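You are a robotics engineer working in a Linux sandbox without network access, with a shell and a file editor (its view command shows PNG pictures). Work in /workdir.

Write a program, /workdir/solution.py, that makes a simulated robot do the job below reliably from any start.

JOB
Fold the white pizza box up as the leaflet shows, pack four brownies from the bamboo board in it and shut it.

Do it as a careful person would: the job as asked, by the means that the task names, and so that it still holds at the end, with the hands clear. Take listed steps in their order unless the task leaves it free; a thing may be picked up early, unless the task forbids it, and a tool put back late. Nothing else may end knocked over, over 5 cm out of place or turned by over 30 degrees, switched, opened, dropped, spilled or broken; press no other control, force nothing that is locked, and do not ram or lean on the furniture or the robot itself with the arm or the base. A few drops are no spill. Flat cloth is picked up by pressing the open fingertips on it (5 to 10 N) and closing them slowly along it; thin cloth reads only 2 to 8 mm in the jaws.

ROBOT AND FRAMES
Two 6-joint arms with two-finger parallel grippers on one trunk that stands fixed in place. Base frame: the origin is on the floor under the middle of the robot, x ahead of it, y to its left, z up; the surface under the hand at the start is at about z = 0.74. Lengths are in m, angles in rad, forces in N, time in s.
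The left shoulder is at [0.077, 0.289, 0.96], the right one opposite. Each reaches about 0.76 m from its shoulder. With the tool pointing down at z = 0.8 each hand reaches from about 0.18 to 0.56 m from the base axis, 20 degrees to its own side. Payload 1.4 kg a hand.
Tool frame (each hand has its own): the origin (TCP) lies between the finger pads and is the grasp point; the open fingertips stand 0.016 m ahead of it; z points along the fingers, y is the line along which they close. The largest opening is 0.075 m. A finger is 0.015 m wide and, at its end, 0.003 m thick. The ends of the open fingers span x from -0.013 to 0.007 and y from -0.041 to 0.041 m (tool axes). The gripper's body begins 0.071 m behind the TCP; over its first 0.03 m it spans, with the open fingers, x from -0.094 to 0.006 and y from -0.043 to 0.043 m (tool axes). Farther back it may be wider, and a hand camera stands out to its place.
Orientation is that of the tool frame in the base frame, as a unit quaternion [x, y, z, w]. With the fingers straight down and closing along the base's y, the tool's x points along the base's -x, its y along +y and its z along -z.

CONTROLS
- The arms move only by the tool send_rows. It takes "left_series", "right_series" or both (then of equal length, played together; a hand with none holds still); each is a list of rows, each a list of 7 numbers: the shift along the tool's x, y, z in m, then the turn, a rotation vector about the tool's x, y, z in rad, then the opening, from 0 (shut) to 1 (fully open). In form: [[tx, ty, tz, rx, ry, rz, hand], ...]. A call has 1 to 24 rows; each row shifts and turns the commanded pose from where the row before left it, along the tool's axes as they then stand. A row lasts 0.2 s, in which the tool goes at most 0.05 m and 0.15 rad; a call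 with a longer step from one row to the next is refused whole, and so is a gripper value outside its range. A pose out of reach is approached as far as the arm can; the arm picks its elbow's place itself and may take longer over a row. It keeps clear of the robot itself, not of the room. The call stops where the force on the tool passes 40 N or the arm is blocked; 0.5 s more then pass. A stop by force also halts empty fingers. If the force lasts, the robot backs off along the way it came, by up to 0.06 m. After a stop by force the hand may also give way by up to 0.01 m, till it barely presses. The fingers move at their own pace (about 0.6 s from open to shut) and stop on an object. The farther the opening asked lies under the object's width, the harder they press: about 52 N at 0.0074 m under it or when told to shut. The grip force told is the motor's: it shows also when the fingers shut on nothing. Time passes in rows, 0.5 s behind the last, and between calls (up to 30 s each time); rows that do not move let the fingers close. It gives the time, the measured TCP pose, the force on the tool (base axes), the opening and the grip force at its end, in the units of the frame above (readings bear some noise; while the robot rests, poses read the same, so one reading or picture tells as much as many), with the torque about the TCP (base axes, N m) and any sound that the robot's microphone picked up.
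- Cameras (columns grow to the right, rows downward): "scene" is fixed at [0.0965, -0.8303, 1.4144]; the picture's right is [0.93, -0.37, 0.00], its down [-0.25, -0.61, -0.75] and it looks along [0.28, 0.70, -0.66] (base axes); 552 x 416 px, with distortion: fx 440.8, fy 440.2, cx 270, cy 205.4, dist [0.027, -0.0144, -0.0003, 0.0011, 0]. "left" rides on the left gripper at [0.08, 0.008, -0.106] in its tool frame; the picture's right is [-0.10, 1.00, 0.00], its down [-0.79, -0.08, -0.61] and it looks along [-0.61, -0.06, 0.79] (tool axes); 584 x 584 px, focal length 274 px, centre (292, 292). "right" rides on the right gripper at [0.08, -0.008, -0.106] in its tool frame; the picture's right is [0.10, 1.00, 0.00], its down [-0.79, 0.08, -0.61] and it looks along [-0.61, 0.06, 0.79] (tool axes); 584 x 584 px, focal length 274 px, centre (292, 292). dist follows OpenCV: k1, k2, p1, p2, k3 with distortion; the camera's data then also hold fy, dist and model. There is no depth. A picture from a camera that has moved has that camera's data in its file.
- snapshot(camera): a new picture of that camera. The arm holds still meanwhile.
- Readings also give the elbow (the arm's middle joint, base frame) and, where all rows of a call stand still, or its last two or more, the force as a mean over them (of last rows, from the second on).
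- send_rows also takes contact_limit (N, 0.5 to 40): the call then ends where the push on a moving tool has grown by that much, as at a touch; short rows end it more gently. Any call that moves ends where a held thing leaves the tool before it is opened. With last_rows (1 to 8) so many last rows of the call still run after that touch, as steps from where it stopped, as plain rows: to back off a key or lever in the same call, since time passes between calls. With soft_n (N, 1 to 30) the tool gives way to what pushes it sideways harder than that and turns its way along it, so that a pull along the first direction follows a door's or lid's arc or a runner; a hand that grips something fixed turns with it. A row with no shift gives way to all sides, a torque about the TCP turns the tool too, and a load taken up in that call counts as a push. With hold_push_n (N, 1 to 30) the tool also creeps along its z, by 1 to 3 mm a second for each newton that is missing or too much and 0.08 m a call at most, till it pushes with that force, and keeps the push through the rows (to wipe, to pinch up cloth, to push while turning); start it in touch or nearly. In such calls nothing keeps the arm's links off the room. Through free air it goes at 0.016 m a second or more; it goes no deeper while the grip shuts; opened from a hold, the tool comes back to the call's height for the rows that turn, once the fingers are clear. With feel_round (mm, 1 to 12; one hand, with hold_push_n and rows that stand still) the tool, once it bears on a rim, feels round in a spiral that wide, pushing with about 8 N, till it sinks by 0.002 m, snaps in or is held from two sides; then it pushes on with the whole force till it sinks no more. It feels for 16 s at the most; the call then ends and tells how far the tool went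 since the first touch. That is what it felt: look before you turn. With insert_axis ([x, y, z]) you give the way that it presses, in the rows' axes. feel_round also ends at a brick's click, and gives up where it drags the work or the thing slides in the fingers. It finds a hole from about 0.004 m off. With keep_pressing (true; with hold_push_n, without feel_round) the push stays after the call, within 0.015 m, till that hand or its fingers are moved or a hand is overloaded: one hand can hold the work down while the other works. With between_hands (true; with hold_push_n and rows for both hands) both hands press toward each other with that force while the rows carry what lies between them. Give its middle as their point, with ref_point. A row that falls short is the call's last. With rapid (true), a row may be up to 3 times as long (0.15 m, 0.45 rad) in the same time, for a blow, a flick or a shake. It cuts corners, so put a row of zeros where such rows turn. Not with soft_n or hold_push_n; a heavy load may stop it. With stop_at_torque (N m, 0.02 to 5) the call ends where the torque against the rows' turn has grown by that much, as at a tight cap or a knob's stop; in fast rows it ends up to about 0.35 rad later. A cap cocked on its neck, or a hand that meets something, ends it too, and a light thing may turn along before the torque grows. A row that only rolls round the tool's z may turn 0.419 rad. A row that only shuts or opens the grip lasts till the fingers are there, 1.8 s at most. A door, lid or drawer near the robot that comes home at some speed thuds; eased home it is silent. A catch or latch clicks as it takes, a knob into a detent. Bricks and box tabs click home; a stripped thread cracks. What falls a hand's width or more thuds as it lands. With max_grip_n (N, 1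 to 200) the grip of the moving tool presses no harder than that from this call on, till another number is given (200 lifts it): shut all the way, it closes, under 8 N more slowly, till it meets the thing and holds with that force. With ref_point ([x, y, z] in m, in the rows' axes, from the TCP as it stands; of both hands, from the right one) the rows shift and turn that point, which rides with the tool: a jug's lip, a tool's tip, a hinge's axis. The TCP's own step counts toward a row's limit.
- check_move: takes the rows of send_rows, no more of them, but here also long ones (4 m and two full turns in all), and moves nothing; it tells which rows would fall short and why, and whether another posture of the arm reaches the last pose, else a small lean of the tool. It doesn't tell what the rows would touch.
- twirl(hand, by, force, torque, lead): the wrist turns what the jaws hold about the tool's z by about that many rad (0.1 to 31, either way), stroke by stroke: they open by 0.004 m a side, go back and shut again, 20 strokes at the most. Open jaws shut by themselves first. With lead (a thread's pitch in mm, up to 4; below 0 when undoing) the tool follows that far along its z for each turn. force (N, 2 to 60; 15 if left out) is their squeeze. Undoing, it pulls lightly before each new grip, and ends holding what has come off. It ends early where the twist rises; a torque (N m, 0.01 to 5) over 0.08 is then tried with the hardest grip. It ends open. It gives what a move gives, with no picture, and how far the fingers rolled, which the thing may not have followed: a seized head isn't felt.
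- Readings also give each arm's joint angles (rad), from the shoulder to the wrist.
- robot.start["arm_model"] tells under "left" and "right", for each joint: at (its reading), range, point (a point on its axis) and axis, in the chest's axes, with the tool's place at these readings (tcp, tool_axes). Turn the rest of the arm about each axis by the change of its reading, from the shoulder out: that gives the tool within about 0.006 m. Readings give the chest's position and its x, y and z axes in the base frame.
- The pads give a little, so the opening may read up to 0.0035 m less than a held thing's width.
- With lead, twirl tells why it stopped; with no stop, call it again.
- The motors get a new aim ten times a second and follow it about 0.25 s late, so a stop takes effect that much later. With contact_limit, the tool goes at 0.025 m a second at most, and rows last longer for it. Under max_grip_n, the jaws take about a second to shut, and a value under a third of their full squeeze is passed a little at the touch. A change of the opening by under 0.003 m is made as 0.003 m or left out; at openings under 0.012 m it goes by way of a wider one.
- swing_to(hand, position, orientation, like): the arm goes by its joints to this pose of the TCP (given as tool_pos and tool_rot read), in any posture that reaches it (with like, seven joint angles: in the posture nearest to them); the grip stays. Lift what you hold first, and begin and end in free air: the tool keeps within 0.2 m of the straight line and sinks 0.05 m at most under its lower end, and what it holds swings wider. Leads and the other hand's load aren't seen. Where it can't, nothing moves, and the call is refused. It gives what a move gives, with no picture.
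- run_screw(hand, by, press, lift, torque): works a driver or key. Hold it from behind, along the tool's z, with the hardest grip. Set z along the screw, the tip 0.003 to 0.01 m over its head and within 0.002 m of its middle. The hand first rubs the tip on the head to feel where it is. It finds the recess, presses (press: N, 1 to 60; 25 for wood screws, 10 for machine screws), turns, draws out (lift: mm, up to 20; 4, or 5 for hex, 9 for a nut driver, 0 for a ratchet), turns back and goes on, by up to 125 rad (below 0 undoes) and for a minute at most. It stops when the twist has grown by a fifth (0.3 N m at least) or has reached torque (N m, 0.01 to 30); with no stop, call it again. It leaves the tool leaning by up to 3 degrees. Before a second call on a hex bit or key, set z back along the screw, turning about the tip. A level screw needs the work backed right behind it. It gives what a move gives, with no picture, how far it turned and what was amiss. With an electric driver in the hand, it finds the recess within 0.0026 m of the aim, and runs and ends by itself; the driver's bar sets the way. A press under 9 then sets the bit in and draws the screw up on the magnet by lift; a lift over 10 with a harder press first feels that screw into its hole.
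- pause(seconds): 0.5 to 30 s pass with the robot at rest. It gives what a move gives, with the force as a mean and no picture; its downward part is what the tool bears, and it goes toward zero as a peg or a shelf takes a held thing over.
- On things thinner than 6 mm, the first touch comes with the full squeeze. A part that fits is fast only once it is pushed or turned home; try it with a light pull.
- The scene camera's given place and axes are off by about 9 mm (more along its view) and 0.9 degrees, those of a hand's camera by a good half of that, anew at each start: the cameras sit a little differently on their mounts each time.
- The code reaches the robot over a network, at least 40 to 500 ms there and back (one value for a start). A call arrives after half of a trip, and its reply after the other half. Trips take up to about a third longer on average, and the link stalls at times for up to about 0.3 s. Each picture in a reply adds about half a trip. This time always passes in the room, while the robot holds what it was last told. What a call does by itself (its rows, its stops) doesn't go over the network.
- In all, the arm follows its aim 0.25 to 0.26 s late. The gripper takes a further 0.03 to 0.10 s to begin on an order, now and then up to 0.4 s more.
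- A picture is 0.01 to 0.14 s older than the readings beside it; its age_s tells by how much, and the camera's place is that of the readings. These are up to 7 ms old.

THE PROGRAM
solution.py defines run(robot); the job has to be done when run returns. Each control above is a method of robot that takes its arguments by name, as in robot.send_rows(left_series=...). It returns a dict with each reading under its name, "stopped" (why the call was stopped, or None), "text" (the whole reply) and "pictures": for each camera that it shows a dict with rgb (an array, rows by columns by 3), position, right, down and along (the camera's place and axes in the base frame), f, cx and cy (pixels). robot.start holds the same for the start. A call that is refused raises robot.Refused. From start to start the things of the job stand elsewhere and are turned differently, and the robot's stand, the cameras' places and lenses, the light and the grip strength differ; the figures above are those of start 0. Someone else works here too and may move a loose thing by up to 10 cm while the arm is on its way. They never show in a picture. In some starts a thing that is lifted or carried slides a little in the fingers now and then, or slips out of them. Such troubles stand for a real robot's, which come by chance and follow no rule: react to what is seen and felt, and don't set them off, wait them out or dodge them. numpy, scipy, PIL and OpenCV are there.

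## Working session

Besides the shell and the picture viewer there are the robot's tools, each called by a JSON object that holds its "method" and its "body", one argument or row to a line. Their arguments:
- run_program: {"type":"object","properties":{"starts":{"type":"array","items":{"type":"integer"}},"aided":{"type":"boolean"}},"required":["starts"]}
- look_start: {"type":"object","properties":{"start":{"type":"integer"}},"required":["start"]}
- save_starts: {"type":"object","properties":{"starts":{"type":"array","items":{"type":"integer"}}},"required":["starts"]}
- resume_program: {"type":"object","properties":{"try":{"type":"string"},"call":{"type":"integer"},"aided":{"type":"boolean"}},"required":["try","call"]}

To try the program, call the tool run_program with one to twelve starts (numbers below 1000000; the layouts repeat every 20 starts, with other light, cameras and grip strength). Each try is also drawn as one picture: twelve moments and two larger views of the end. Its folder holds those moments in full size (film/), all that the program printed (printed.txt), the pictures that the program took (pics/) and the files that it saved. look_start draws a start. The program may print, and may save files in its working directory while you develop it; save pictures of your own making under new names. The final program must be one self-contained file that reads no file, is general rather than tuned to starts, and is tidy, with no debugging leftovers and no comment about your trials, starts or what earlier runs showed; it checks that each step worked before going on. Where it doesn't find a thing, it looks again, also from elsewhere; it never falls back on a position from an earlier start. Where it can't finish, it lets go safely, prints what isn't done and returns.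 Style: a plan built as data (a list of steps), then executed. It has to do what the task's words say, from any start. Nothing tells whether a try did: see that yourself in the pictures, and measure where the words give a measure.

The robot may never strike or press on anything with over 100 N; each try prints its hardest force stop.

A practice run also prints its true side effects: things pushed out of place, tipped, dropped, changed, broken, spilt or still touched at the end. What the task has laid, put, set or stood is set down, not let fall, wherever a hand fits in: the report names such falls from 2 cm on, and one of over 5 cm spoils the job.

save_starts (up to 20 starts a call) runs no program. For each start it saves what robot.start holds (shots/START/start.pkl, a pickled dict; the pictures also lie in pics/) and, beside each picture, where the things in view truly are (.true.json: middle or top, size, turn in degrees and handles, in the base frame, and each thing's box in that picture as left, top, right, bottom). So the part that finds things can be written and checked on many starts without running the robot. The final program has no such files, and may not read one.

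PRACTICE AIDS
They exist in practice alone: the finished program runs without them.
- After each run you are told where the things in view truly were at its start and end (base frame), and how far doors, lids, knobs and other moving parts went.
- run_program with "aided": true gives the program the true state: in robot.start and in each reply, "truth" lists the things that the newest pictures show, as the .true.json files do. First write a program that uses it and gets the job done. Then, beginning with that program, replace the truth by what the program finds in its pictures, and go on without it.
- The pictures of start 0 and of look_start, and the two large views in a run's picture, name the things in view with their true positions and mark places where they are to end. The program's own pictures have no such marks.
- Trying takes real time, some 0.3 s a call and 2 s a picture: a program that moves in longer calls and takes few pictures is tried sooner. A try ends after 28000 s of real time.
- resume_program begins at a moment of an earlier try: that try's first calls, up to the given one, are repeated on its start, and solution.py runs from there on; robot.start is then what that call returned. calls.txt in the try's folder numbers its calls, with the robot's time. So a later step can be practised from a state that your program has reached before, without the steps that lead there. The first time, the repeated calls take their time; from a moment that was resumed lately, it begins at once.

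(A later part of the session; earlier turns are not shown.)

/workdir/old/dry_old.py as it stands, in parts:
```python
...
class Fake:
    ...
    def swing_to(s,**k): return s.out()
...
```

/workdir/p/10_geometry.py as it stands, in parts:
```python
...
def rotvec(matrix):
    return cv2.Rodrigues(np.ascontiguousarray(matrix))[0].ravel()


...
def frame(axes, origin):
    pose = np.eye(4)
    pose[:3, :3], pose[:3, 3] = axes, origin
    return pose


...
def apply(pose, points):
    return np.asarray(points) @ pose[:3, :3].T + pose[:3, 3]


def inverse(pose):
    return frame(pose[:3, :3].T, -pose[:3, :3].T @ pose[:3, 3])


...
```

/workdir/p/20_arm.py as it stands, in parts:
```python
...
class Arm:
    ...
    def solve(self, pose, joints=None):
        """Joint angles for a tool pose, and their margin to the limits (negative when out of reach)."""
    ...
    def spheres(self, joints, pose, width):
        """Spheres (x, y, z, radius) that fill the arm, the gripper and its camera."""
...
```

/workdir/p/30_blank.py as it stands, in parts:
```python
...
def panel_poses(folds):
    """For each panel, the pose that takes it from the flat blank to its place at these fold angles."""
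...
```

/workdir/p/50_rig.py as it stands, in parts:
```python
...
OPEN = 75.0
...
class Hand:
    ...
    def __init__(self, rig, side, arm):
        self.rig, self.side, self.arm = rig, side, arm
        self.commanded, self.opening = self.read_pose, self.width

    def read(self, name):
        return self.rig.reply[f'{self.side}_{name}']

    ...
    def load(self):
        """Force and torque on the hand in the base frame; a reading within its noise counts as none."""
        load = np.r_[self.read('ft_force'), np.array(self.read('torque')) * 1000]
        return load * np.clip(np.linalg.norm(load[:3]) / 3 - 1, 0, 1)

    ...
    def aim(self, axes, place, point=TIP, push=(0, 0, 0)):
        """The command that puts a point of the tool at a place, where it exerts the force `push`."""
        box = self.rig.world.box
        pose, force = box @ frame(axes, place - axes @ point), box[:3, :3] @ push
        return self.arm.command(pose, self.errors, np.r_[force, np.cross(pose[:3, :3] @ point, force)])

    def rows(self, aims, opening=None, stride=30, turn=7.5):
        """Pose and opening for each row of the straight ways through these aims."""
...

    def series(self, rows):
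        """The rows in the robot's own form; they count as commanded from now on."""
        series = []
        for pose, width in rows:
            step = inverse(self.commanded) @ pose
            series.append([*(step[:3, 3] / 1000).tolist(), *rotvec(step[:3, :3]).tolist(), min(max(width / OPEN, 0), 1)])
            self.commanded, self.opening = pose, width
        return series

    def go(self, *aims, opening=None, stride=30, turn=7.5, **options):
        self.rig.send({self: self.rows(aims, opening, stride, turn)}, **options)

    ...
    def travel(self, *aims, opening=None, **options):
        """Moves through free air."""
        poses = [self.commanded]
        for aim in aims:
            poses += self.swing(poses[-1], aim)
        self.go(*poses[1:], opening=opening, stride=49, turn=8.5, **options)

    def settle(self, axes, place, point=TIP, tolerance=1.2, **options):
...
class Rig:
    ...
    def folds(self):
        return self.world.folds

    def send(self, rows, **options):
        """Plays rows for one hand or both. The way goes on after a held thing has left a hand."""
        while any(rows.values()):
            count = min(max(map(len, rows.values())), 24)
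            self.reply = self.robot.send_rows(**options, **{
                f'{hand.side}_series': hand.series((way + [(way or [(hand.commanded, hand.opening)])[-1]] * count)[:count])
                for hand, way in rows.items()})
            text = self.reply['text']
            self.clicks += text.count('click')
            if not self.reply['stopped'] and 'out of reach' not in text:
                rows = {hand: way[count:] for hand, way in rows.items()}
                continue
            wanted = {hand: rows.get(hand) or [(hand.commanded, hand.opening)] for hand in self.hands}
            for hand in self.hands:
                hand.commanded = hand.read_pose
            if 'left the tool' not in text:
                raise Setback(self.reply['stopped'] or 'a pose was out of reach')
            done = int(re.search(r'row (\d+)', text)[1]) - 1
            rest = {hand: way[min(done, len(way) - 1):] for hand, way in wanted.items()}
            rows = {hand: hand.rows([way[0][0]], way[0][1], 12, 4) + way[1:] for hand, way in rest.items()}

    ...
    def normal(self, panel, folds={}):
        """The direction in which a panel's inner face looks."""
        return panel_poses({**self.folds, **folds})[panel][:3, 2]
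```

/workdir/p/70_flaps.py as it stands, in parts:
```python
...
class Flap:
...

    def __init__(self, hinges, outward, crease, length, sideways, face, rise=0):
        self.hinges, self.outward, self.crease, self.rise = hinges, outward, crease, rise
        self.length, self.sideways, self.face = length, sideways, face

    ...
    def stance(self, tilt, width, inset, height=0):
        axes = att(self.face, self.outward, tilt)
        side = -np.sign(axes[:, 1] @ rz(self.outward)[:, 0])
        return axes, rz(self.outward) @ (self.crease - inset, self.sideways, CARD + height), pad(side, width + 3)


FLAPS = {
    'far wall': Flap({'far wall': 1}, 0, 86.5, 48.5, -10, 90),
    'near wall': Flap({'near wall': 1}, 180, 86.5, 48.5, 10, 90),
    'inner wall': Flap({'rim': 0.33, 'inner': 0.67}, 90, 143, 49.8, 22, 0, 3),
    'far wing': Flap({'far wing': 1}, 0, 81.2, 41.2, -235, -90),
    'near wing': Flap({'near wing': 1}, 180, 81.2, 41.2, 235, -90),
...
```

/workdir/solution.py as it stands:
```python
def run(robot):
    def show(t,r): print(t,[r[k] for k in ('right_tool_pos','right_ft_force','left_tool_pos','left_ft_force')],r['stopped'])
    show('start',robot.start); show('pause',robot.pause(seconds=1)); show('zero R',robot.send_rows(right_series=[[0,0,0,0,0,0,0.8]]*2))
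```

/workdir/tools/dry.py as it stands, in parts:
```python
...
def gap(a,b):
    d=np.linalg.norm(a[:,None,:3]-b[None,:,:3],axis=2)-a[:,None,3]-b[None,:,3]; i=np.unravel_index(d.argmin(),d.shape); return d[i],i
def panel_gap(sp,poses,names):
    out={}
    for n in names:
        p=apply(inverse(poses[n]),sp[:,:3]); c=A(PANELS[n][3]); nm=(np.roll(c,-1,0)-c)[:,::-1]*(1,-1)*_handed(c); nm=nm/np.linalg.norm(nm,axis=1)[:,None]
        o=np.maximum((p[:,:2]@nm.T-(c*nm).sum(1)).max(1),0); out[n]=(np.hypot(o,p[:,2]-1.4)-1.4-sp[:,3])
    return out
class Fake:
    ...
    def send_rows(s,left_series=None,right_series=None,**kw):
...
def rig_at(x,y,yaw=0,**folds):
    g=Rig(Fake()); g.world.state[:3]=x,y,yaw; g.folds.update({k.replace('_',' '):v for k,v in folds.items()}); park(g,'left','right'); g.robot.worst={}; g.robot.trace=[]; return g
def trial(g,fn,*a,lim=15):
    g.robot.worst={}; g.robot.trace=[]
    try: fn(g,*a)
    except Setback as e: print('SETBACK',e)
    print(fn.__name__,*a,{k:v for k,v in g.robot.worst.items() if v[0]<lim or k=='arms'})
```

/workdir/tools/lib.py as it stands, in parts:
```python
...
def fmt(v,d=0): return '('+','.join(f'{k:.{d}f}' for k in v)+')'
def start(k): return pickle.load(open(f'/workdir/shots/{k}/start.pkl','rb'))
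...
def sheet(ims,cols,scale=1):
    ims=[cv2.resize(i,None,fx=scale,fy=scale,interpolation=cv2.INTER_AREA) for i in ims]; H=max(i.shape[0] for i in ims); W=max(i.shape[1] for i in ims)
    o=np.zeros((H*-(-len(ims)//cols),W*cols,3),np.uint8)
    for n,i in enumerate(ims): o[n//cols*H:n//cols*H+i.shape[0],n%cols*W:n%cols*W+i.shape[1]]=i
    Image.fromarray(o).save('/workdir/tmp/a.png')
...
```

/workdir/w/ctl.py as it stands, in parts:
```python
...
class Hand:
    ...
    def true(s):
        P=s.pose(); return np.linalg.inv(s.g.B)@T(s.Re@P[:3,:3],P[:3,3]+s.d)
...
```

View /workdir/start0/pics/000_scene.png

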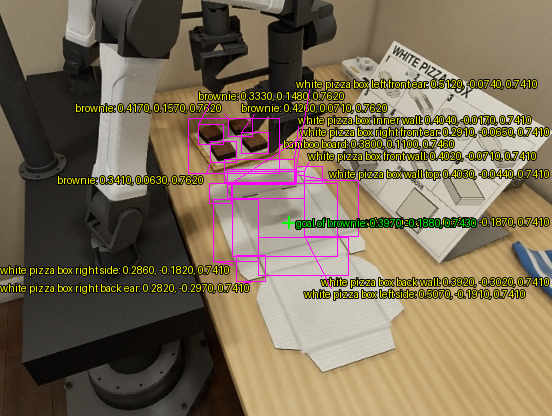

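```bash
cd /workdir; cat full.txt | cut -c1-900; cat tools/full.py | cut -c1-400; for s in 1 3 8; do ./lg 057_start$s | head -24 | cut -c1-110; done; ls runs | tail -12
```

```text
(slide,(0.38,-0.2,0)),(raise_side,'near'),(raise_side,'far'),(slide,),(park,'R'),(pin,'L far'),(fold_ear,'near back ear'),(via,'R',-90,(-40,-150,110)),(check,'R'),(unpin,'L'),(pin,'L near'),(fold_ear,'far back ear'),(check,'R'),(via,'R',-90,(60,-150,110)),(via,'R',90,(95,-125,100)),(fold_ear,'far front ear'),(check,'R'),(via,'R',90,(95,-125,100)),(park,'R'),(unpin,'L'),(pin,'R'),(fold_ear,'near front ear'),(check,'L'),(park,'L'),(lift_r,),(raise_side,'hook'),(slide,),(curl,),(check,'R'),(pin,'R',25),(front_up,),(check,'L'),(park,'L'),(lift_r,),(slide,(0.38,-0.155,0)),(park,'R'),(hold_near,),(press_ears,),(drop_near,),(roll_over,),(seat,),(park,'R'),(repinch,),(hold_rim,),(raise_side,'far wing'),(fold_flat,'far wing',170),(raise_side,'near wing'),(fold_flat,'near wing',170),(raise_side,'flap'),(let_rim,),(hold_front,),(drag,(0.38,-0.15,0)),(lift_lid,),(drop_front,),*PACK,(hold_rim,),(shut
exec(open('tools/dry.py').read()); exec(open('solution.py').read().strip().split('\n')[-1])
Rig.snap=lambda g,*a:None; Rig.peek=lambda g,*a:None
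_n=Rig.note
def note(g,r,m=True): _n(g,r,m); g.brownies=[dict(centre=[0.42,0.15,0.762],yaw=-80)]
Rig.note=note
_at=Hand.at; Hand.at=lambda s,Rm,p,pt=TIP,push=None:_at(s,Rm,p,pt)
g=rig(HOME,ang={'far':52,'near':52,'front':39,'back':35})
for st in STEPS:
    if st[0] is raise_side: g.ang.update({k:50/len(FLAPS[st[1]][5]) for k in FLAPS[st[1]][5]})
    g.r.reset()
    try: st[0](g,*st[1:])
    except Stop: print('STOP')
    w=g.r.worst; bad={k:v for k,v in w.items() if v[0]<15}
    if bad: print(st[0].__name__,*st[1:],bad)
== survey @0 t0
23 travel:survey L(-43,14,85) F(3,-3,0) w75 g0 | box=(383,-185)8
== centre 385 -200 @33 t52
35 look R 325/325 s0 d(1,0,0)
36 land:slide R(-1,-13,6) e(-1,2,0) F(0,0,1) w75 g0
37 land:slide R(0,-15,6) e(-1,2,0) F(-2,0,0) w75 g0
38 land:slide R(2,-15,3) e(2,0,0) F(3,0,8) w75 g0
39 land:slide R(-3,-14,3) e(-3,1,0) F(-2,1,15) w75 g0
40 slide R(-2,-27,2) e(0,1,0) r(1,0,1) F(-1,5,14) w75 g0 | box=(386,-197)7
41 slide R(-1,-40,2) e(-1,3,0) r(1,0,1) F(-1,6,14) w75 g0 | box=(389,-209)6
42 slide R(0,-29,3) e(-2,-1,0) F(1,-5,14) w75 g0 | box=(389,-198)5
43 ease_off:slide R(-2,-29,8) e(-2,0,0) F(2,-1,0) w75 g0
44 ease_off:slide R(0,-29,67) e(0,0,-1) F(2,0,-1) w75 g0
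46 look R 328/329 s7 d(0,2,5)
47 land:slide R(0,-14,7) e(0,1,1) F(0,-1,1) w75 g0
48 land:slide R(2,-14,3) e(2,1,0) F(2,0,7) w75 g0
49 land:slide R(-1,-14,3) e(-1,1,0) F(-1,0,15) w75 g0
50 slide R(2,-26,3) e(3,2,0) r(1,-1,0) F(2,6,14) w75 g0 | box=(391,-209)4
51 slide R(-4,-12,3) e(-1,1,0) F(-1,-5,17) w75 g0 | box=(390,-196)4
52 ease_off:slide R(-5,-12,7) e(-1,0,0) F(0,-1,-2) w75 g0 | box=(389,-195)4
53 ease_off:slide R(-5,-12,66) e(-1,0,-2) F(0,1,-1) w75 g0
55 look R 323/323 s4 d(2,1,4)
== raise_flap near wall @55 t0
57 look R 242/243 s0 d(-1,2,0)
== survey @0 t0
23 travel:survey L(-48,19,82) F(-4,5,0) w75 g0 | box=(383,-200)8
25 travel:survey L(-17,89,83) F(3,-4,1) w75 g0
31 travel:survey L(-19,113,87) F(-5,2,1) w75 g0
survey left 233/238 s23
survey left 252/255 s22
== centre 385 -200 @33 t50
35 look R 241/241 s0 d(0,1,0)
36 land:slide R(0,-16,9) e(0,-1,3) F(0,0,1) w75 g0
37 land:slide R(-1,-15,5) e(-1,-1,2) F(-2,1,0) w75 g0
38 land:slide R(-2,-17,2) e(-2,-2,0) F(-1,0,6) w75 g0
39 land:slide R(1,-16,3) e(1,-1,0) F(1,1,16) w75 g0
40 slide R(0,-27,3) e(0,1,0) r(1,0,1) F(1,7,17) w75 g0 | box=(385,-211)6
41 slide R(0,-40,3) e(0,1,0) r(1,0,0) F(1,6,14) w75 g0 | box=(387,-223)6
42 slide R(-1,-22,3) e(0,0,0) F(1,-6,18) w75 g0 | box=(385,-206)5
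43 ease_off:slide R(-1,-22,9) e(0,0,1) F(2,0,-1) w75 g0
44 ease_off:slide R(-1,-20,69) e(0,1,1) F(0,-1,0) w75 g0
46 look R 263/263 s8 d(0,1,5)
47 land:slide R(-2,-14,7) e(-2,1,1) F(0,0,1) w75 g0
48 land:slide R(-1,-16,5) e(-2,0,1) F(-1,-1,0) w75 g0
49 land:slide R(0,-15,3) e(0,0,0) F(1,0,6) w75 g0
50 land:slide R(1,-15,3) e(1,0,0) F(1,-2,16) w75 g0
51 slide R(1,-29,3) e(1,1,0) r(1,0,1) F(1,7,16) w75 g0 | box=(387,-219)4
52 slide R(-1,-16,3) e(1,-1,0) r(-1,-1,0) F(2,-6,16) w75 g0 | box=(385,-207)3
== survey @0 t0
25 travel:survey L(-21,94,83) F(-3,5,0) w75 g0 | box=(376,-173)4
survey left 276/276 s28
== centre 385 -200 @33 t56
35 look R 288/294 s0 d(1,1,0)
36 land:slide R(-1,-15,7) e(-1,0,1) F(0,0,0) w75 g0
37 land:slide R(-1,-15,2) e(-1,0,0) F(0,-1,4) w75 g0
38 land:slide R(0,-15,3) e(0,0,0) F(1,1,17) w75 g0
39 slide R(0,-27,3) e(-3,1,0) r(1,1,1) F(-3,5,16) w75 g0 | box=(380,-185)3
40 slide R(5,-42,3) e(-3,0,0) r(1,0,1) F(-2,5,15) w75 g0 | box=(385,-196)2
41 ease_off:slide R(5,-42,8) e(0,0,0) F(0,-1,-1) w75 g0 | box=(385,-197)2
42 ease_off:slide R(5,-42,68) e(-1,0,0) F(2,0,-1) w75 g0
44 look R 297/297 s2 d(1,4,2)
== raise_flap near wall @44 t0
46 look R 225/226 s0 d(0,1,0)
47 raise_fla R(-72,-11,17) e(0,-1,0) F(-1,-1,2) w68 g0
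48 look R 178/186 s0 d(0,0,0)
49 land:raise_fla R(-73,-11,7) e(-1,-1,1) F(0,0,2) w68 g0
50 land:raise_fla R(-73,-10,2) e(-1,0,0) r(0,1,0) F(1,-1,6) w68 g1
51 land:raise_fla R(-72,-10,3) e(-1,0,0) r(0,0,1) F(6,-3,27) w67 g0
52 grip:raise_fla R(-73,-11,2) e(-2,-1,-1) r(0,0,1) F(1,-3,26) w58 g5 | box=(382,-196)2
53 roll_edge R(-82,-13,1) e(-5,-2,-1) r(0,1,1) F(-5,0,17) w42 g0 | N=17 box=(383,-196)2
54 roll_edge R(-87,-13,13) e(0,0,0) F(1,0,-1) w54 g0 | box=(385,-197)2
55 raise_fla R(-72,-11,53) e(-1,-1,0) F(1,0,0) w65 g0
055_start3
055_start8
056_start1
056_start3
056_start8
057_start1
057_start3
057_start8
058_start8
059_start8
060_start8
061_start8
```

```bash
cd /workdir; ./lg 060 "curl" "look" | awk '/== raise_front/{exit} {print}' | cut -c1-130 | head -60
```

```text
== curl_inner_wall @1 t549
4 raise_fla R(-23,126,16) e(-1,-2,0) r(0,1,0) F(-3,-2,1) w69 g0
10 grip:roll_edge R(-22,130,3) e(0,2,1) r(1,1,1) F(-1,-2,26) w59 g6 | box=(390,-200)2
11 roll_edge R(-22,136,4) e(0,2,2) r(1,0,0) F(-2,4,26) w54 g7 | F=54 Ff=118 rim=15 in=34
12 roll_edge R(-22,137,12) e(0,0,0) F(-1,0,-1) w67 g0 | Ff=115 rim=2 in=11 box=(391,-202)2
13 raise_fla R(-21,127,53) e(1,-1,0) F(2,2,0) w64 g0 | Ff=94
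16 raise_fla R(-21,127,17) e(1,-1,0) F(-1,1,1) w70 g0
22 grip:roll_edge R(-20,126,3) e(2,-2,0) r(-1,0,0) F(3,0,23) w58 g11 | in=12
23 roll_edge R(-18,136,4) e(2,5,1) r(1,-1,0) F(-1,8,21) w44 g8 | F=53 Ff=106 rim=7 in=49 box=(391,-206)2
24 roll_edge R(-19,138,14) e(-2,-2,0) F(1,0,-1) w56 g0 | Ff=99 rim=1 in=21 box=(392,-211)1
25 raise_fla R(-23,127,53) e(-1,-1,0) F(-3,-2,1) w65 g0 | Ff=94
28 raise_fla R(-22,128,15) e(0,0,-2) F(-1,0,0) w68 g0
33 grip:roll_edge R(-24,124,3) e(-2,-4,0) r(-1,1,0) F(0,0,26) w57 g11
34 roll_edge R(-20,134,2) e(3,4,-1) r(0,-1,0) F(0,6,16) w41 g7 | Ff=106 rim=6 in=60 box=(392,-217)1
35 roll_edge R(-20,138,13) e(0,0,1) F(3,-1,-3) w53 g0 | Ff=100 Nb=91 rim=1 in=29 box=(392,-221)1
36 raise_fla R(-22,127,53) e(0,-1,0) F(-3,-2,-1) w65 g0 | Ff=94
39 raise_fla R(-21,136,17) e(1,2,0) F(0,0,0) w58 g0
45 grip:roll_edge R(-24,114,5) e(-2,-20,2) r(-5,1,1) F(1,-4,23) w17 g6 | rim=14 in=60 box=(393,-221)1
46 roll_edge R(-21,129,0) e(2,-6,-3) r(-3,-2,1) F(-10,-2,38) w4 g12 | F=63 Ff=112 rim=51 in=74 box=(406,-227)6
47 roll_edge R(-22,133,8) e(0,1,-1) F(2,0,-2) w16 g1 | F=54 Ff=107 fr=2 rim=39 in=65 box=(404,-227)5
48 raise_fla R(-22,134,54) e(0,0,1) F(-2,-1,0) w65 g0 | Ff=94 fr=0 rim=24 in=39 box=(404,-235)5
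57 slide R(-3,-1,2) e(3,-1,0) r(0,0,1) F(4,-6,18) w75 g2 | box=(399,-224)4
58 slide R(-9,16,3) e(7,-1,0) r(0,-1,1) F(6,-6,16) w75 g1 | Ff=93 box=(390,-210)4
69 fold_over R(-22,96,1) e(0,-4,-2) r(-2,0,0) F(-5,1,30) w57 g0 | F=65 Ff=122 rim=38 in=62 box=(396,-213)7
70 fold_over R(-23,98,4) e(-1,-2,2) r(0,1,0) F(2,-3,29) w45 g0 | F=55 Ff=94 rim=47 in=75
71 fold_over R(-23,100,7) e(-1,-1,4) r(0,1,0) F(0,-6,30) w30 g0 | rim=51 in=92 box=(396,-212)7
72 fold_over R(-25,93,2) e(-3,-8,0) r(-2,1,0) F(-1,1,4) w75 g0 | F=54 Ff=83 Nf=90 rim=19 in=36 box=(395,-226)7
81 fold_over R(-25,110,4) e(-3,4,2) r(0,1,0) F(-1,2,28) w52 g0 | rim=33 in=63
82 fold_over R(-23,110,6) e(-1,4,4) r(1,1,0) F(1,1,26) w40 g0 | rim=41 in=78
83 fold_over R(-23,111,10) e(-1,5,7) r(2,2,0) F(2,3,27) w26 g0 | rim=48 in=94
84 fold_over R(-26,109,3) e(-4,3,0) r(1,2,0) F(-2,-3,9) w75 g0 | rim=25 in=50
92 fold_over R(-22,99,4) e(0,4,1) F(0,2,27) w58 g0 | F=55 Ff=84 rim=34 in=68
93 fold_over R(-21,99,6) e(1,4,3) r(0,1,0) F(1,1,28) w38 g0 | rim=44 in=88
94 fold_over R(-22,101,6) e(0,6,3) r(2,1,0) F(0,1,26) w21 g0 | rim=45 in=121
95 fold_over R(-24,98,2) e(-2,3,0) r(1,1,0) F(-1,-2,10) w75 g0 | rim=25 in=64
```

```bash
cd /workdir; python3 - <<'E'
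import re
def sub(f,a,b):
    s=open(f).read(); assert s.count(a)==1,(f,a,s.count(a)); open(f,'w').write(s.replace(a,b))
f='p/50_rig.py'
sub(f,"self.commanded, self.opening = self.read_pose, self.width\n","self.commanded, self.opening = self.read_pose, self.width\n        self.stopped = False                # after a stop the commanded pose is known only roughly\n")
sub(f,'''        """Moves through free air."""
''','''        """Moves through free air."""
        if self.stopped:
            self.commanded, self.stopped = self.read_pose, False
            self.rig.reply = self.rig.robot.swing_to(hand=self.side, position=self.read('tool_pos'),
                                                     orientation=self.read('tool_rot'), like=self.read('joint angles'))
''')
sub(f,'''            self.reply = self.robot.send_rows(**options, **{
                f'{hand.side}_series': hand.series((way + [(way or [(hand.commanded, hand.opening)])[-1]] * count)[:count])
                for hand, way in rows.items()})
''','''            resting = {hand: hand.read_pose for hand in self.hands if hand not in rows}
            self.reply = self.robot.send_rows(**options, **{f'{hand.side}_series': hand.series(way, count)
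                                                            for hand, way in rows.items()})
''')
sub(f,"                hand.commanded = hand.read_pose\n","                hand.commanded, hand.stopped = resting.get(hand, hand.read_pose), True\n")
sub(f,'''    def series(self, rows):
        """The rows in the robot's own form; they count as commanded from now on."""
        series = []
        for pose, width in rows:
            step = inverse(self.commanded) @ pose
            series.append([*(step[:3, 3] / 1000).tolist(), *rotvec(step[:3, :3]).tolist(), min(max(width / OPEN, 0), 1)])
            self.commanded, self.opening = pose, width
        return series
''','''    def series(self, rows, count):
        """So many rows in the robot's own form; they count as commanded from now on."""
        series = []
        for pose, width in (rows + (rows[-1:] or [(self.commanded, self.opening)]) * count)[:count]:
            step = inverse(self.commanded) @ pose
            series.append(np.r_[step[:3, 3] / 1000, rotvec(step[:3, :3]), np.clip(width / OPEN, 0, 1)].tolist())
            self.commanded, self.opening = pose, width
        return series
''')
f='p/70_flaps.py'
sub(f,"face, rise=0):\n        self.hinges, self.outward, self.crease, self.rise = hinges, outward, crease, rise\n        self.length, self.sideways, self.face = length, sideways, face",
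"face, rise=0, lean=0):\n        self.hinges, self.outward, self.crease, self.rise = hinges, outward, crease, rise\n        self.length, self.sideways, self.face, self.lean = length, sideways, face, lean")
sub(f,"axes = att(self.face, self.outward, tilt)\n","axes = att(self.face, self.outward, tilt) @ ry(-self.lean)\n")
E
cat > tmp/t3.py <<'E'
exec(open('tools/dry.py').read())
def clear(g,side,names,folds={}):
    P=panel_poses({**g.folds,**folds}); best=(1e9,)
    for who,_,_,sp in g.robot.trace:
        k=sp[side][:39].copy(); k[:,:3]=apply(inverse(g.world.box),k[:,:3])
        for n,a in panel_gap(k,P,names).items():
            if a.min()<best[0]: best=(round(a.min(),1),n,int(a.argmin()),who)
    return best
if __name__=='__main__':
  for lean,sw in ((0,22),(10,15),(15,10),(15,0),(20,0),(20,10),(25,0),(25,-8)):
    g=rig_at(385,-205,0,far_wall=54,near_wall=54,**{f'{a}_{b}_ear':93 for a in('far','near') for b in('front','back')})
    f=FLAPS['inner wall']; f.lean=lean; f.sideways=sw; h=g.right
    h.travel(h.aim(*f.stance(0,65,12,62)),opening=65); g.robot.trace=[]; g.robot.worst={}
    for t,w,i in ((0,68,15),(20,56,12),(38,42,8),(0,30,9),(19,3,5),(0,75,48),(12,68,48),(30,55,48),(40,40,48),(48,21,48)):
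        h.go(h.aim(*f.stance(t,w,i)),opening=w,turn=4)
    print(lean,sw,clear(g,'right',['far front ear','far wall']),clear(g,'right',['near front ear','near wall']),clear(g,'right',['near back ear','far back ear'])[0],{k:v[0] for k,v in g.robot.worst.items() if v[0]<25})
E
python3 tmp/t3.py
```

```text
0 22 (np.float64(-4.0), 'far front ear', 24, '<module>:15') (np.float64(5.7), 'near front ear', 18, '<module>:15') 53.2 {'table r': 13}
10 15 (np.float64(8.0), 'far front ear', 24, '<module>:15') (np.float64(5.6), 'near front ear', 18, '<module>:15') 56.8 {'table r': 14}
15 10 (np.float64(14.9), 'far front ear', 24, '<module>:15') (np.float64(6.4), 'near front ear', 18, '<module>:15') 54.2 {'table r': 14}
15 0 (np.float64(12.6), 'far front ear', 24, '<module>:15') (np.float64(14.5), 'near front ear', 18, '<module>:15') 52.8 {'table r': 14}
20 0 (np.float64(15.9), 'far front ear', 17, '<module>:15') (np.float64(9.3), 'near wall', 3, '<module>:15') 51.8 {'table r': 14}
20 10 (np.float64(22.5), 'far front ear', 17, '<module>:15') (np.float64(3.0), 'near front ear', 18, '<module>:15') 49.8 {'table r': 14}
25 0 (np.float64(18.4), 'far front ear', 17, '<module>:15') (np.float64(4.9), 'near wall', 3, '<module>:15') 47.5 {'table r': 14}
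25 -8 (np.float64(11.9), 'far front ear', 17, '<module>:15') (np.float64(2.0), 'near wall', 3, '<module>:15') 50.6 {'table r': 14}
```

```bash
cd /workdir; sed -i "s/90, 143, 49.8, 22, 0, 3)/90, 143, 49.8, 1, 0, 3, 15)/" p/70_flaps.py; cat > tmp/t2.py <<'E'
exec(open('tools/dry.py').read())
from contextlib import nullcontext
pinned=lambda *a:nullcontext()
rng=np.random.default_rng(0)
def search(g,side,folds_list,vr,ur=45,n=1500,C=()):
    other='left' if side=='right' else 'right'
    T=[t[3][other] for t in g.robot.trace if not t[0].startswith('park')]; T=np.vstack(T[::3]); T=T[np.unique(np.rint(T/8),axis=0,return_index=True)[1]]
    big=T[:,3]>41; T[big,3]+=12
    PP=[panel_poses({**g.folds,**f}) for f in folds_list]; names=[k for k in NAMES if 'wall' in k or 'ear' in k or k in('rim','inner')]
    def ev(x):
        face,t,u,v,az=x; w=0; axes=att(face,az,t); P=g.world.box@frame(axes,vec(u,v,2.8)-axes@TIP)
        if not(vr[0]<=v<=vr[1] and abs(u)<=ur and t<46): return -999,
        q,m=ARMS[side].solve(P); m2=ARMS[side].solve(P@frame(np.eye(3),(0,0,-70)))[1]
        if min(m,m2)<0.2: return -999,
        sp=ARMS[side].spheres(q,P,w); k=sp[:39]; pl=(np.hypot(np.maximum(k[:,0]-180,0),np.maximum(k[:,2]-890,0))-k[:,3]).min()
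        b=k.copy(); b[:,:3]=apply(inverse(g.world.box),k[:,:3]); pg=min(a.min() for p in PP for a in panel_gap(b,p,names).values())
        sp[sp[:,3]>41,3]+=12; ga=gap(sp,T)[0]
        return min(ga,45)+min(0,pg-20)*3+min(0,pl-15)*4-abs(t)*0.2-0.1*np.hypot(u,v),round(ga),round(pg),round(pl),round(np.degrees(min(m,m2)))
    for x in C: print('   ',x,ev(x)[1:])
    X=[np.rint([rng.uniform(-130,130),rng.uniform(0,45),rng.uniform(-ur,ur),rng.uniform(*vr),rng.uniform(20,160)]) for _ in range(n)]
    R=sorted(((ev(x),tuple(x)) for x in X),reverse=True)[:5]
    for r,x in R:
        x=A(x)
        for _ in range(120):
            y=np.rint(x+rng.normal(size=5)*[6,2,3,3,6]); e=ev(y)
            if e[0]>r[0]: r,x=e,y
        print(fmt(x),round(r[0]),r[1:])
y=int(sys.argv[1])
g=rig_at(385,y,0,far_wall=54,near_wall=54,**{f'{a}_{b}_ear':93 for a in('far','near') for b in('front','back')}); g.folds['near front ear']=0
centre=lambda *a:None
e='near front ear'; trial(g,fold_ear,e); w=PANELS[e][0]; search(g,'right',[{e:a,w:b} for a in (0,60,90,120) for b in (54,75)],(-55,40),C=[(5,25,10,-42,85)])
g.folds.update(rim=25,inner=64); g.folds[e]=93; trial(g,raise_front); search(g,'right',[{'front':a} for a in (0,60,105)],(-28,20),30,C=[(-20,28,8,-27,75)])
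E
python3 tmp/t2.py -205 > tmp/o1 & python3 tmp/t2.py -180 > tmp/o2; wait; cut -c1-220 tmp/o1 tmp/o2
```

```text
fold_ear near front ear {'arms': (80, 'crease:62', (59, 33))}
    (5, 25, 10, -42, 85) (58, 4, 105, 42)
(-8,25,-3,-50,62) 35 (48, 20, 72, 53)
(62,28,42,-8,117) 32 (42, 21, 210, 18)
(-12,26,3,-48,53) 35 (46, 20, 72, 49)
(13,9,13,-32,81) 24 (31, 20, 111, 42)
(52,21,44,-15,113) 29 (39, 20, 192, 25)
raise_front {'arms': (171, 'by_face:48', (21, 30))}
    (-20, 28, 8, -27, 75) (49, 8, 96, 52)
(-11,5,28,-19,134) 21 (25, 20, 137, 32)
(-3,7,30,-19,152) 21 (26, 20, 144, 26)
(-48,30,2,-28,70) 21 (63, 15, 104, 53)
(-40,34,2,-28,70) 24 (65, 16, 94, 54)
(-34,11,23,-28,30) 20 (27, 19, 115, 54)
fold_ear near front ear {'arms': (103, 'crease:62', (59, 34))}
    (5, 25, 10, -42, 85) (58, 4, 105, 45)
(-8,25,-3,-50,62) 35 (48, 20, 72, 52)
(61,27,38,-10,121) 33 (42, 21, 207, 18)
(20,16,45,-2,116) 30 (37, 21, 165, 25)
(23,14,39,-10,122) 28 (35, 20, 161, 25)
(-1,26,-2,-51,63) 34 (47, 20, 73, 52)
raise_front {'arms': (190, 'by_face:48', (21, 31))}
    (-20, 28, 8, -27, 75) (55, 8, 96, 55)
(-14,2,27,-26,138) 25 (29, 20, 132, 34)
(-11,5,29,-22,140) 26 (31, 20, 138, 31)
(-39,16,25,-25,29) 21 (33, 18, 112, 54)
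(-17,3,27,-19,109) 22 (26, 20, 132, 36)
(-47,29,2,-25,70) 20 (64, 14, 104, 52)
```

```bash
cd /workdir; python3 - <<'E'
exec(open('tools/lib.py').read())
ims=[]
for k in (0,2,5,9,12,17):
    ims.append(start(k)['pictures']['left']['rgb'][20:400,100:480])
sheet(ims,3)
import json
for k in (0,2,5,9):
    T=json.load(open(glob.glob(f'shots/{k}/pics/*left.true.json')[0])); T=T if isinstance(T,list) else list(T.values())[0]
    print([(t['name'][:6],t.get('centre') or t.get('middle'),t.get('yaw')) for t in T if 'brownie'==t['name'] or 'board' in t['name']])
E
```

```text
Traceback (most recent call last):
  File "<stdin>", line 9, in <module>
TypeError: 'float' object is not iterable
```

View /workdir/tmp/a.png

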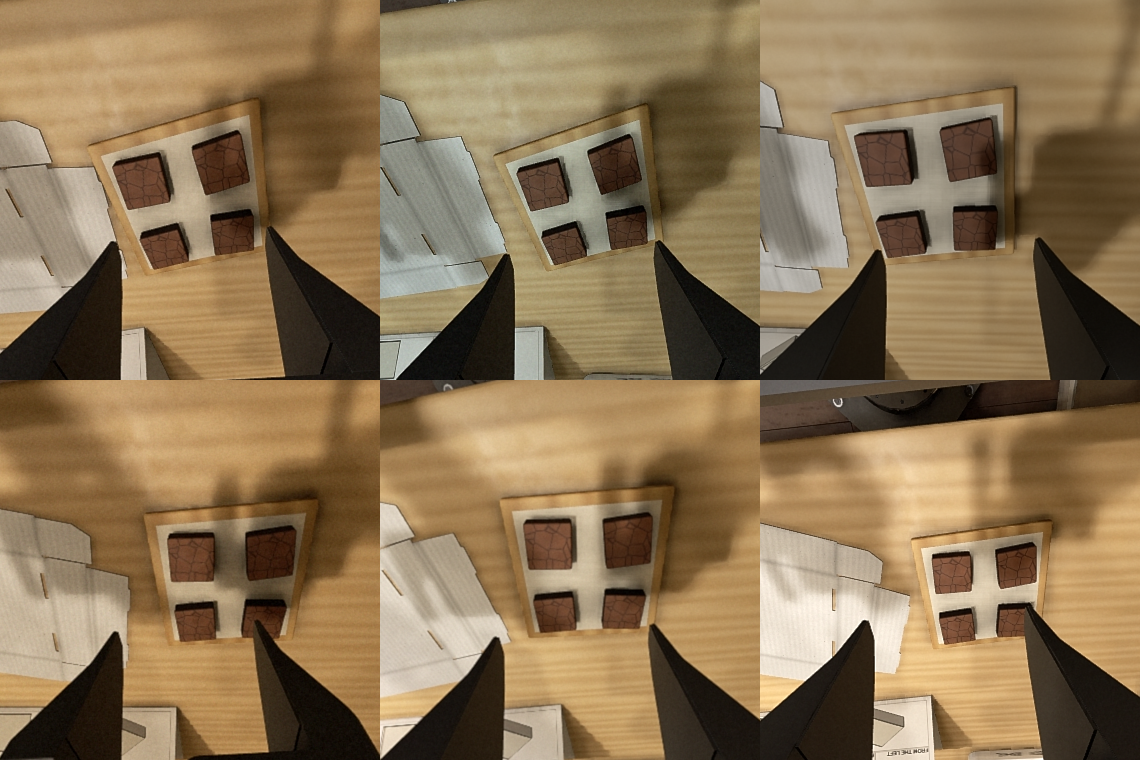

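```bash
cd /workdir; python3 - <<'E'
exec(open('tools/lib.py').read())
import json
ims=[]
def redness(rgb):
    r,g,b=np.moveaxis(np.log(cv2.GaussianBlur(rgb.astype(np.float32),(0,0),1)+20),-1,0); return r-g-0.5*(g-b)
for k in range(20):
    rgb=start(k)['pictures']['left']['rgb']; f=redness(rgb); m=np.median(f); c=f[50:330,150:420]-m
    print(k,f'{m:.2f}',fmt(np.percentile(c,[5,50,80,95,98]),2),end=' | ' if k%2==0 else '\n')
    ims.append(np.repeat(np.clip((f[50:330,150:430]-m)*700+40,0,255).astype(np.uint8)[...,None],3,2))
sheet(ims,7,0.55)
for k in (0,2,5,9):
    T=json.load(open(glob.glob(f'shots/{k}/pics/*left.true.json')[0])); T=T if isinstance(T,list) else [v for v in T.values() if isinstance(v,list)][0]
    print([(t.get('centre'),t.get('yaw')) for t in T if 'brownie'==t['name'] or 'board' in t['name']])
E
```

```text
0 0.03 (-0.02,-0.00,0.02,0.19,0.20) | 1 -0.00 (-0.02,0.00,0.01,0.18,0.20)
2 -0.04 (-0.02,-0.00,0.01,0.18,0.21) | 3 0.02 (-0.03,-0.01,0.01,0.18,0.20)
4 0.04 (-0.03,0.00,0.02,0.19,0.22) | 5 0.01 (-0.02,0.00,0.02,0.19,0.19)
6 -0.00 (-0.02,-0.00,0.01,0.19,0.20) | 7 0.00 (-0.02,0.00,0.01,0.18,0.19)
8 -0.03 (-0.02,-0.00,0.01,0.19,0.20) | 9 0.03 (-0.02,0.00,0.02,0.19,0.24)
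10 0.04 (-0.02,0.00,0.02,0.19,0.21) | 11 0.02 (-0.02,0.00,0.02,0.16,0.19)
12 0.02 (-0.02,-0.00,0.01,0.19,0.20) | 13 -0.01 (-0.02,0.00,0.02,0.18,0.19)
14 0.00 (-0.02,0.00,0.02,0.19,0.20) | 15 0.02 (-0.02,-0.00,0.02,0.19,0.22)
16 -0.00 (-0.02,0.00,0.02,0.19,0.22) | 17 0.03 (-0.02,-0.00,0.01,0.18,0.20)
18 0.00 (-0.03,0.00,0.02,0.19,0.19) | 19 0.01 (-0.02,0.00,0.01,0.18,0.20)
[([0.341, 0.063, 0.762], -86.0), ([0.426, 0.071, 0.762], -81.0), ([0.417, 0.157, 0.762], -88.0), ([0.333, 0.148, 0.762], -79.0), ([0.38, 0.11, 0.746], -83.0)]
[([0.435, 0.084, 0.762], -77.0), ([0.351, 0.07, 0.762], -82.0), ([0.336, 0.154, 0.762], -75.0), ([0.42, 0.169, 0.762], -84.0), ([0.386, 0.12, 0.746], -79.0)]
[([0.433, 0.177, 0.762], -91.0), ([0.437, 0.092, 0.762], -84.0), ([0.351, 0.088, 0.762], -89.0), ([0.348, 0.173, 0.762], -82.0), ([0.393, 0.133, 0.746], -86.0)]
[([0.428, 0.172, 0.762], -95.0), ([0.343, 0.173, 0.762], -86.0), ([0.341, 0.088, 0.762], -93.0), ([0.427, 0.086, 0.762], -88.0), ([0.385, 0.13, 0.746], -90.0)]
```

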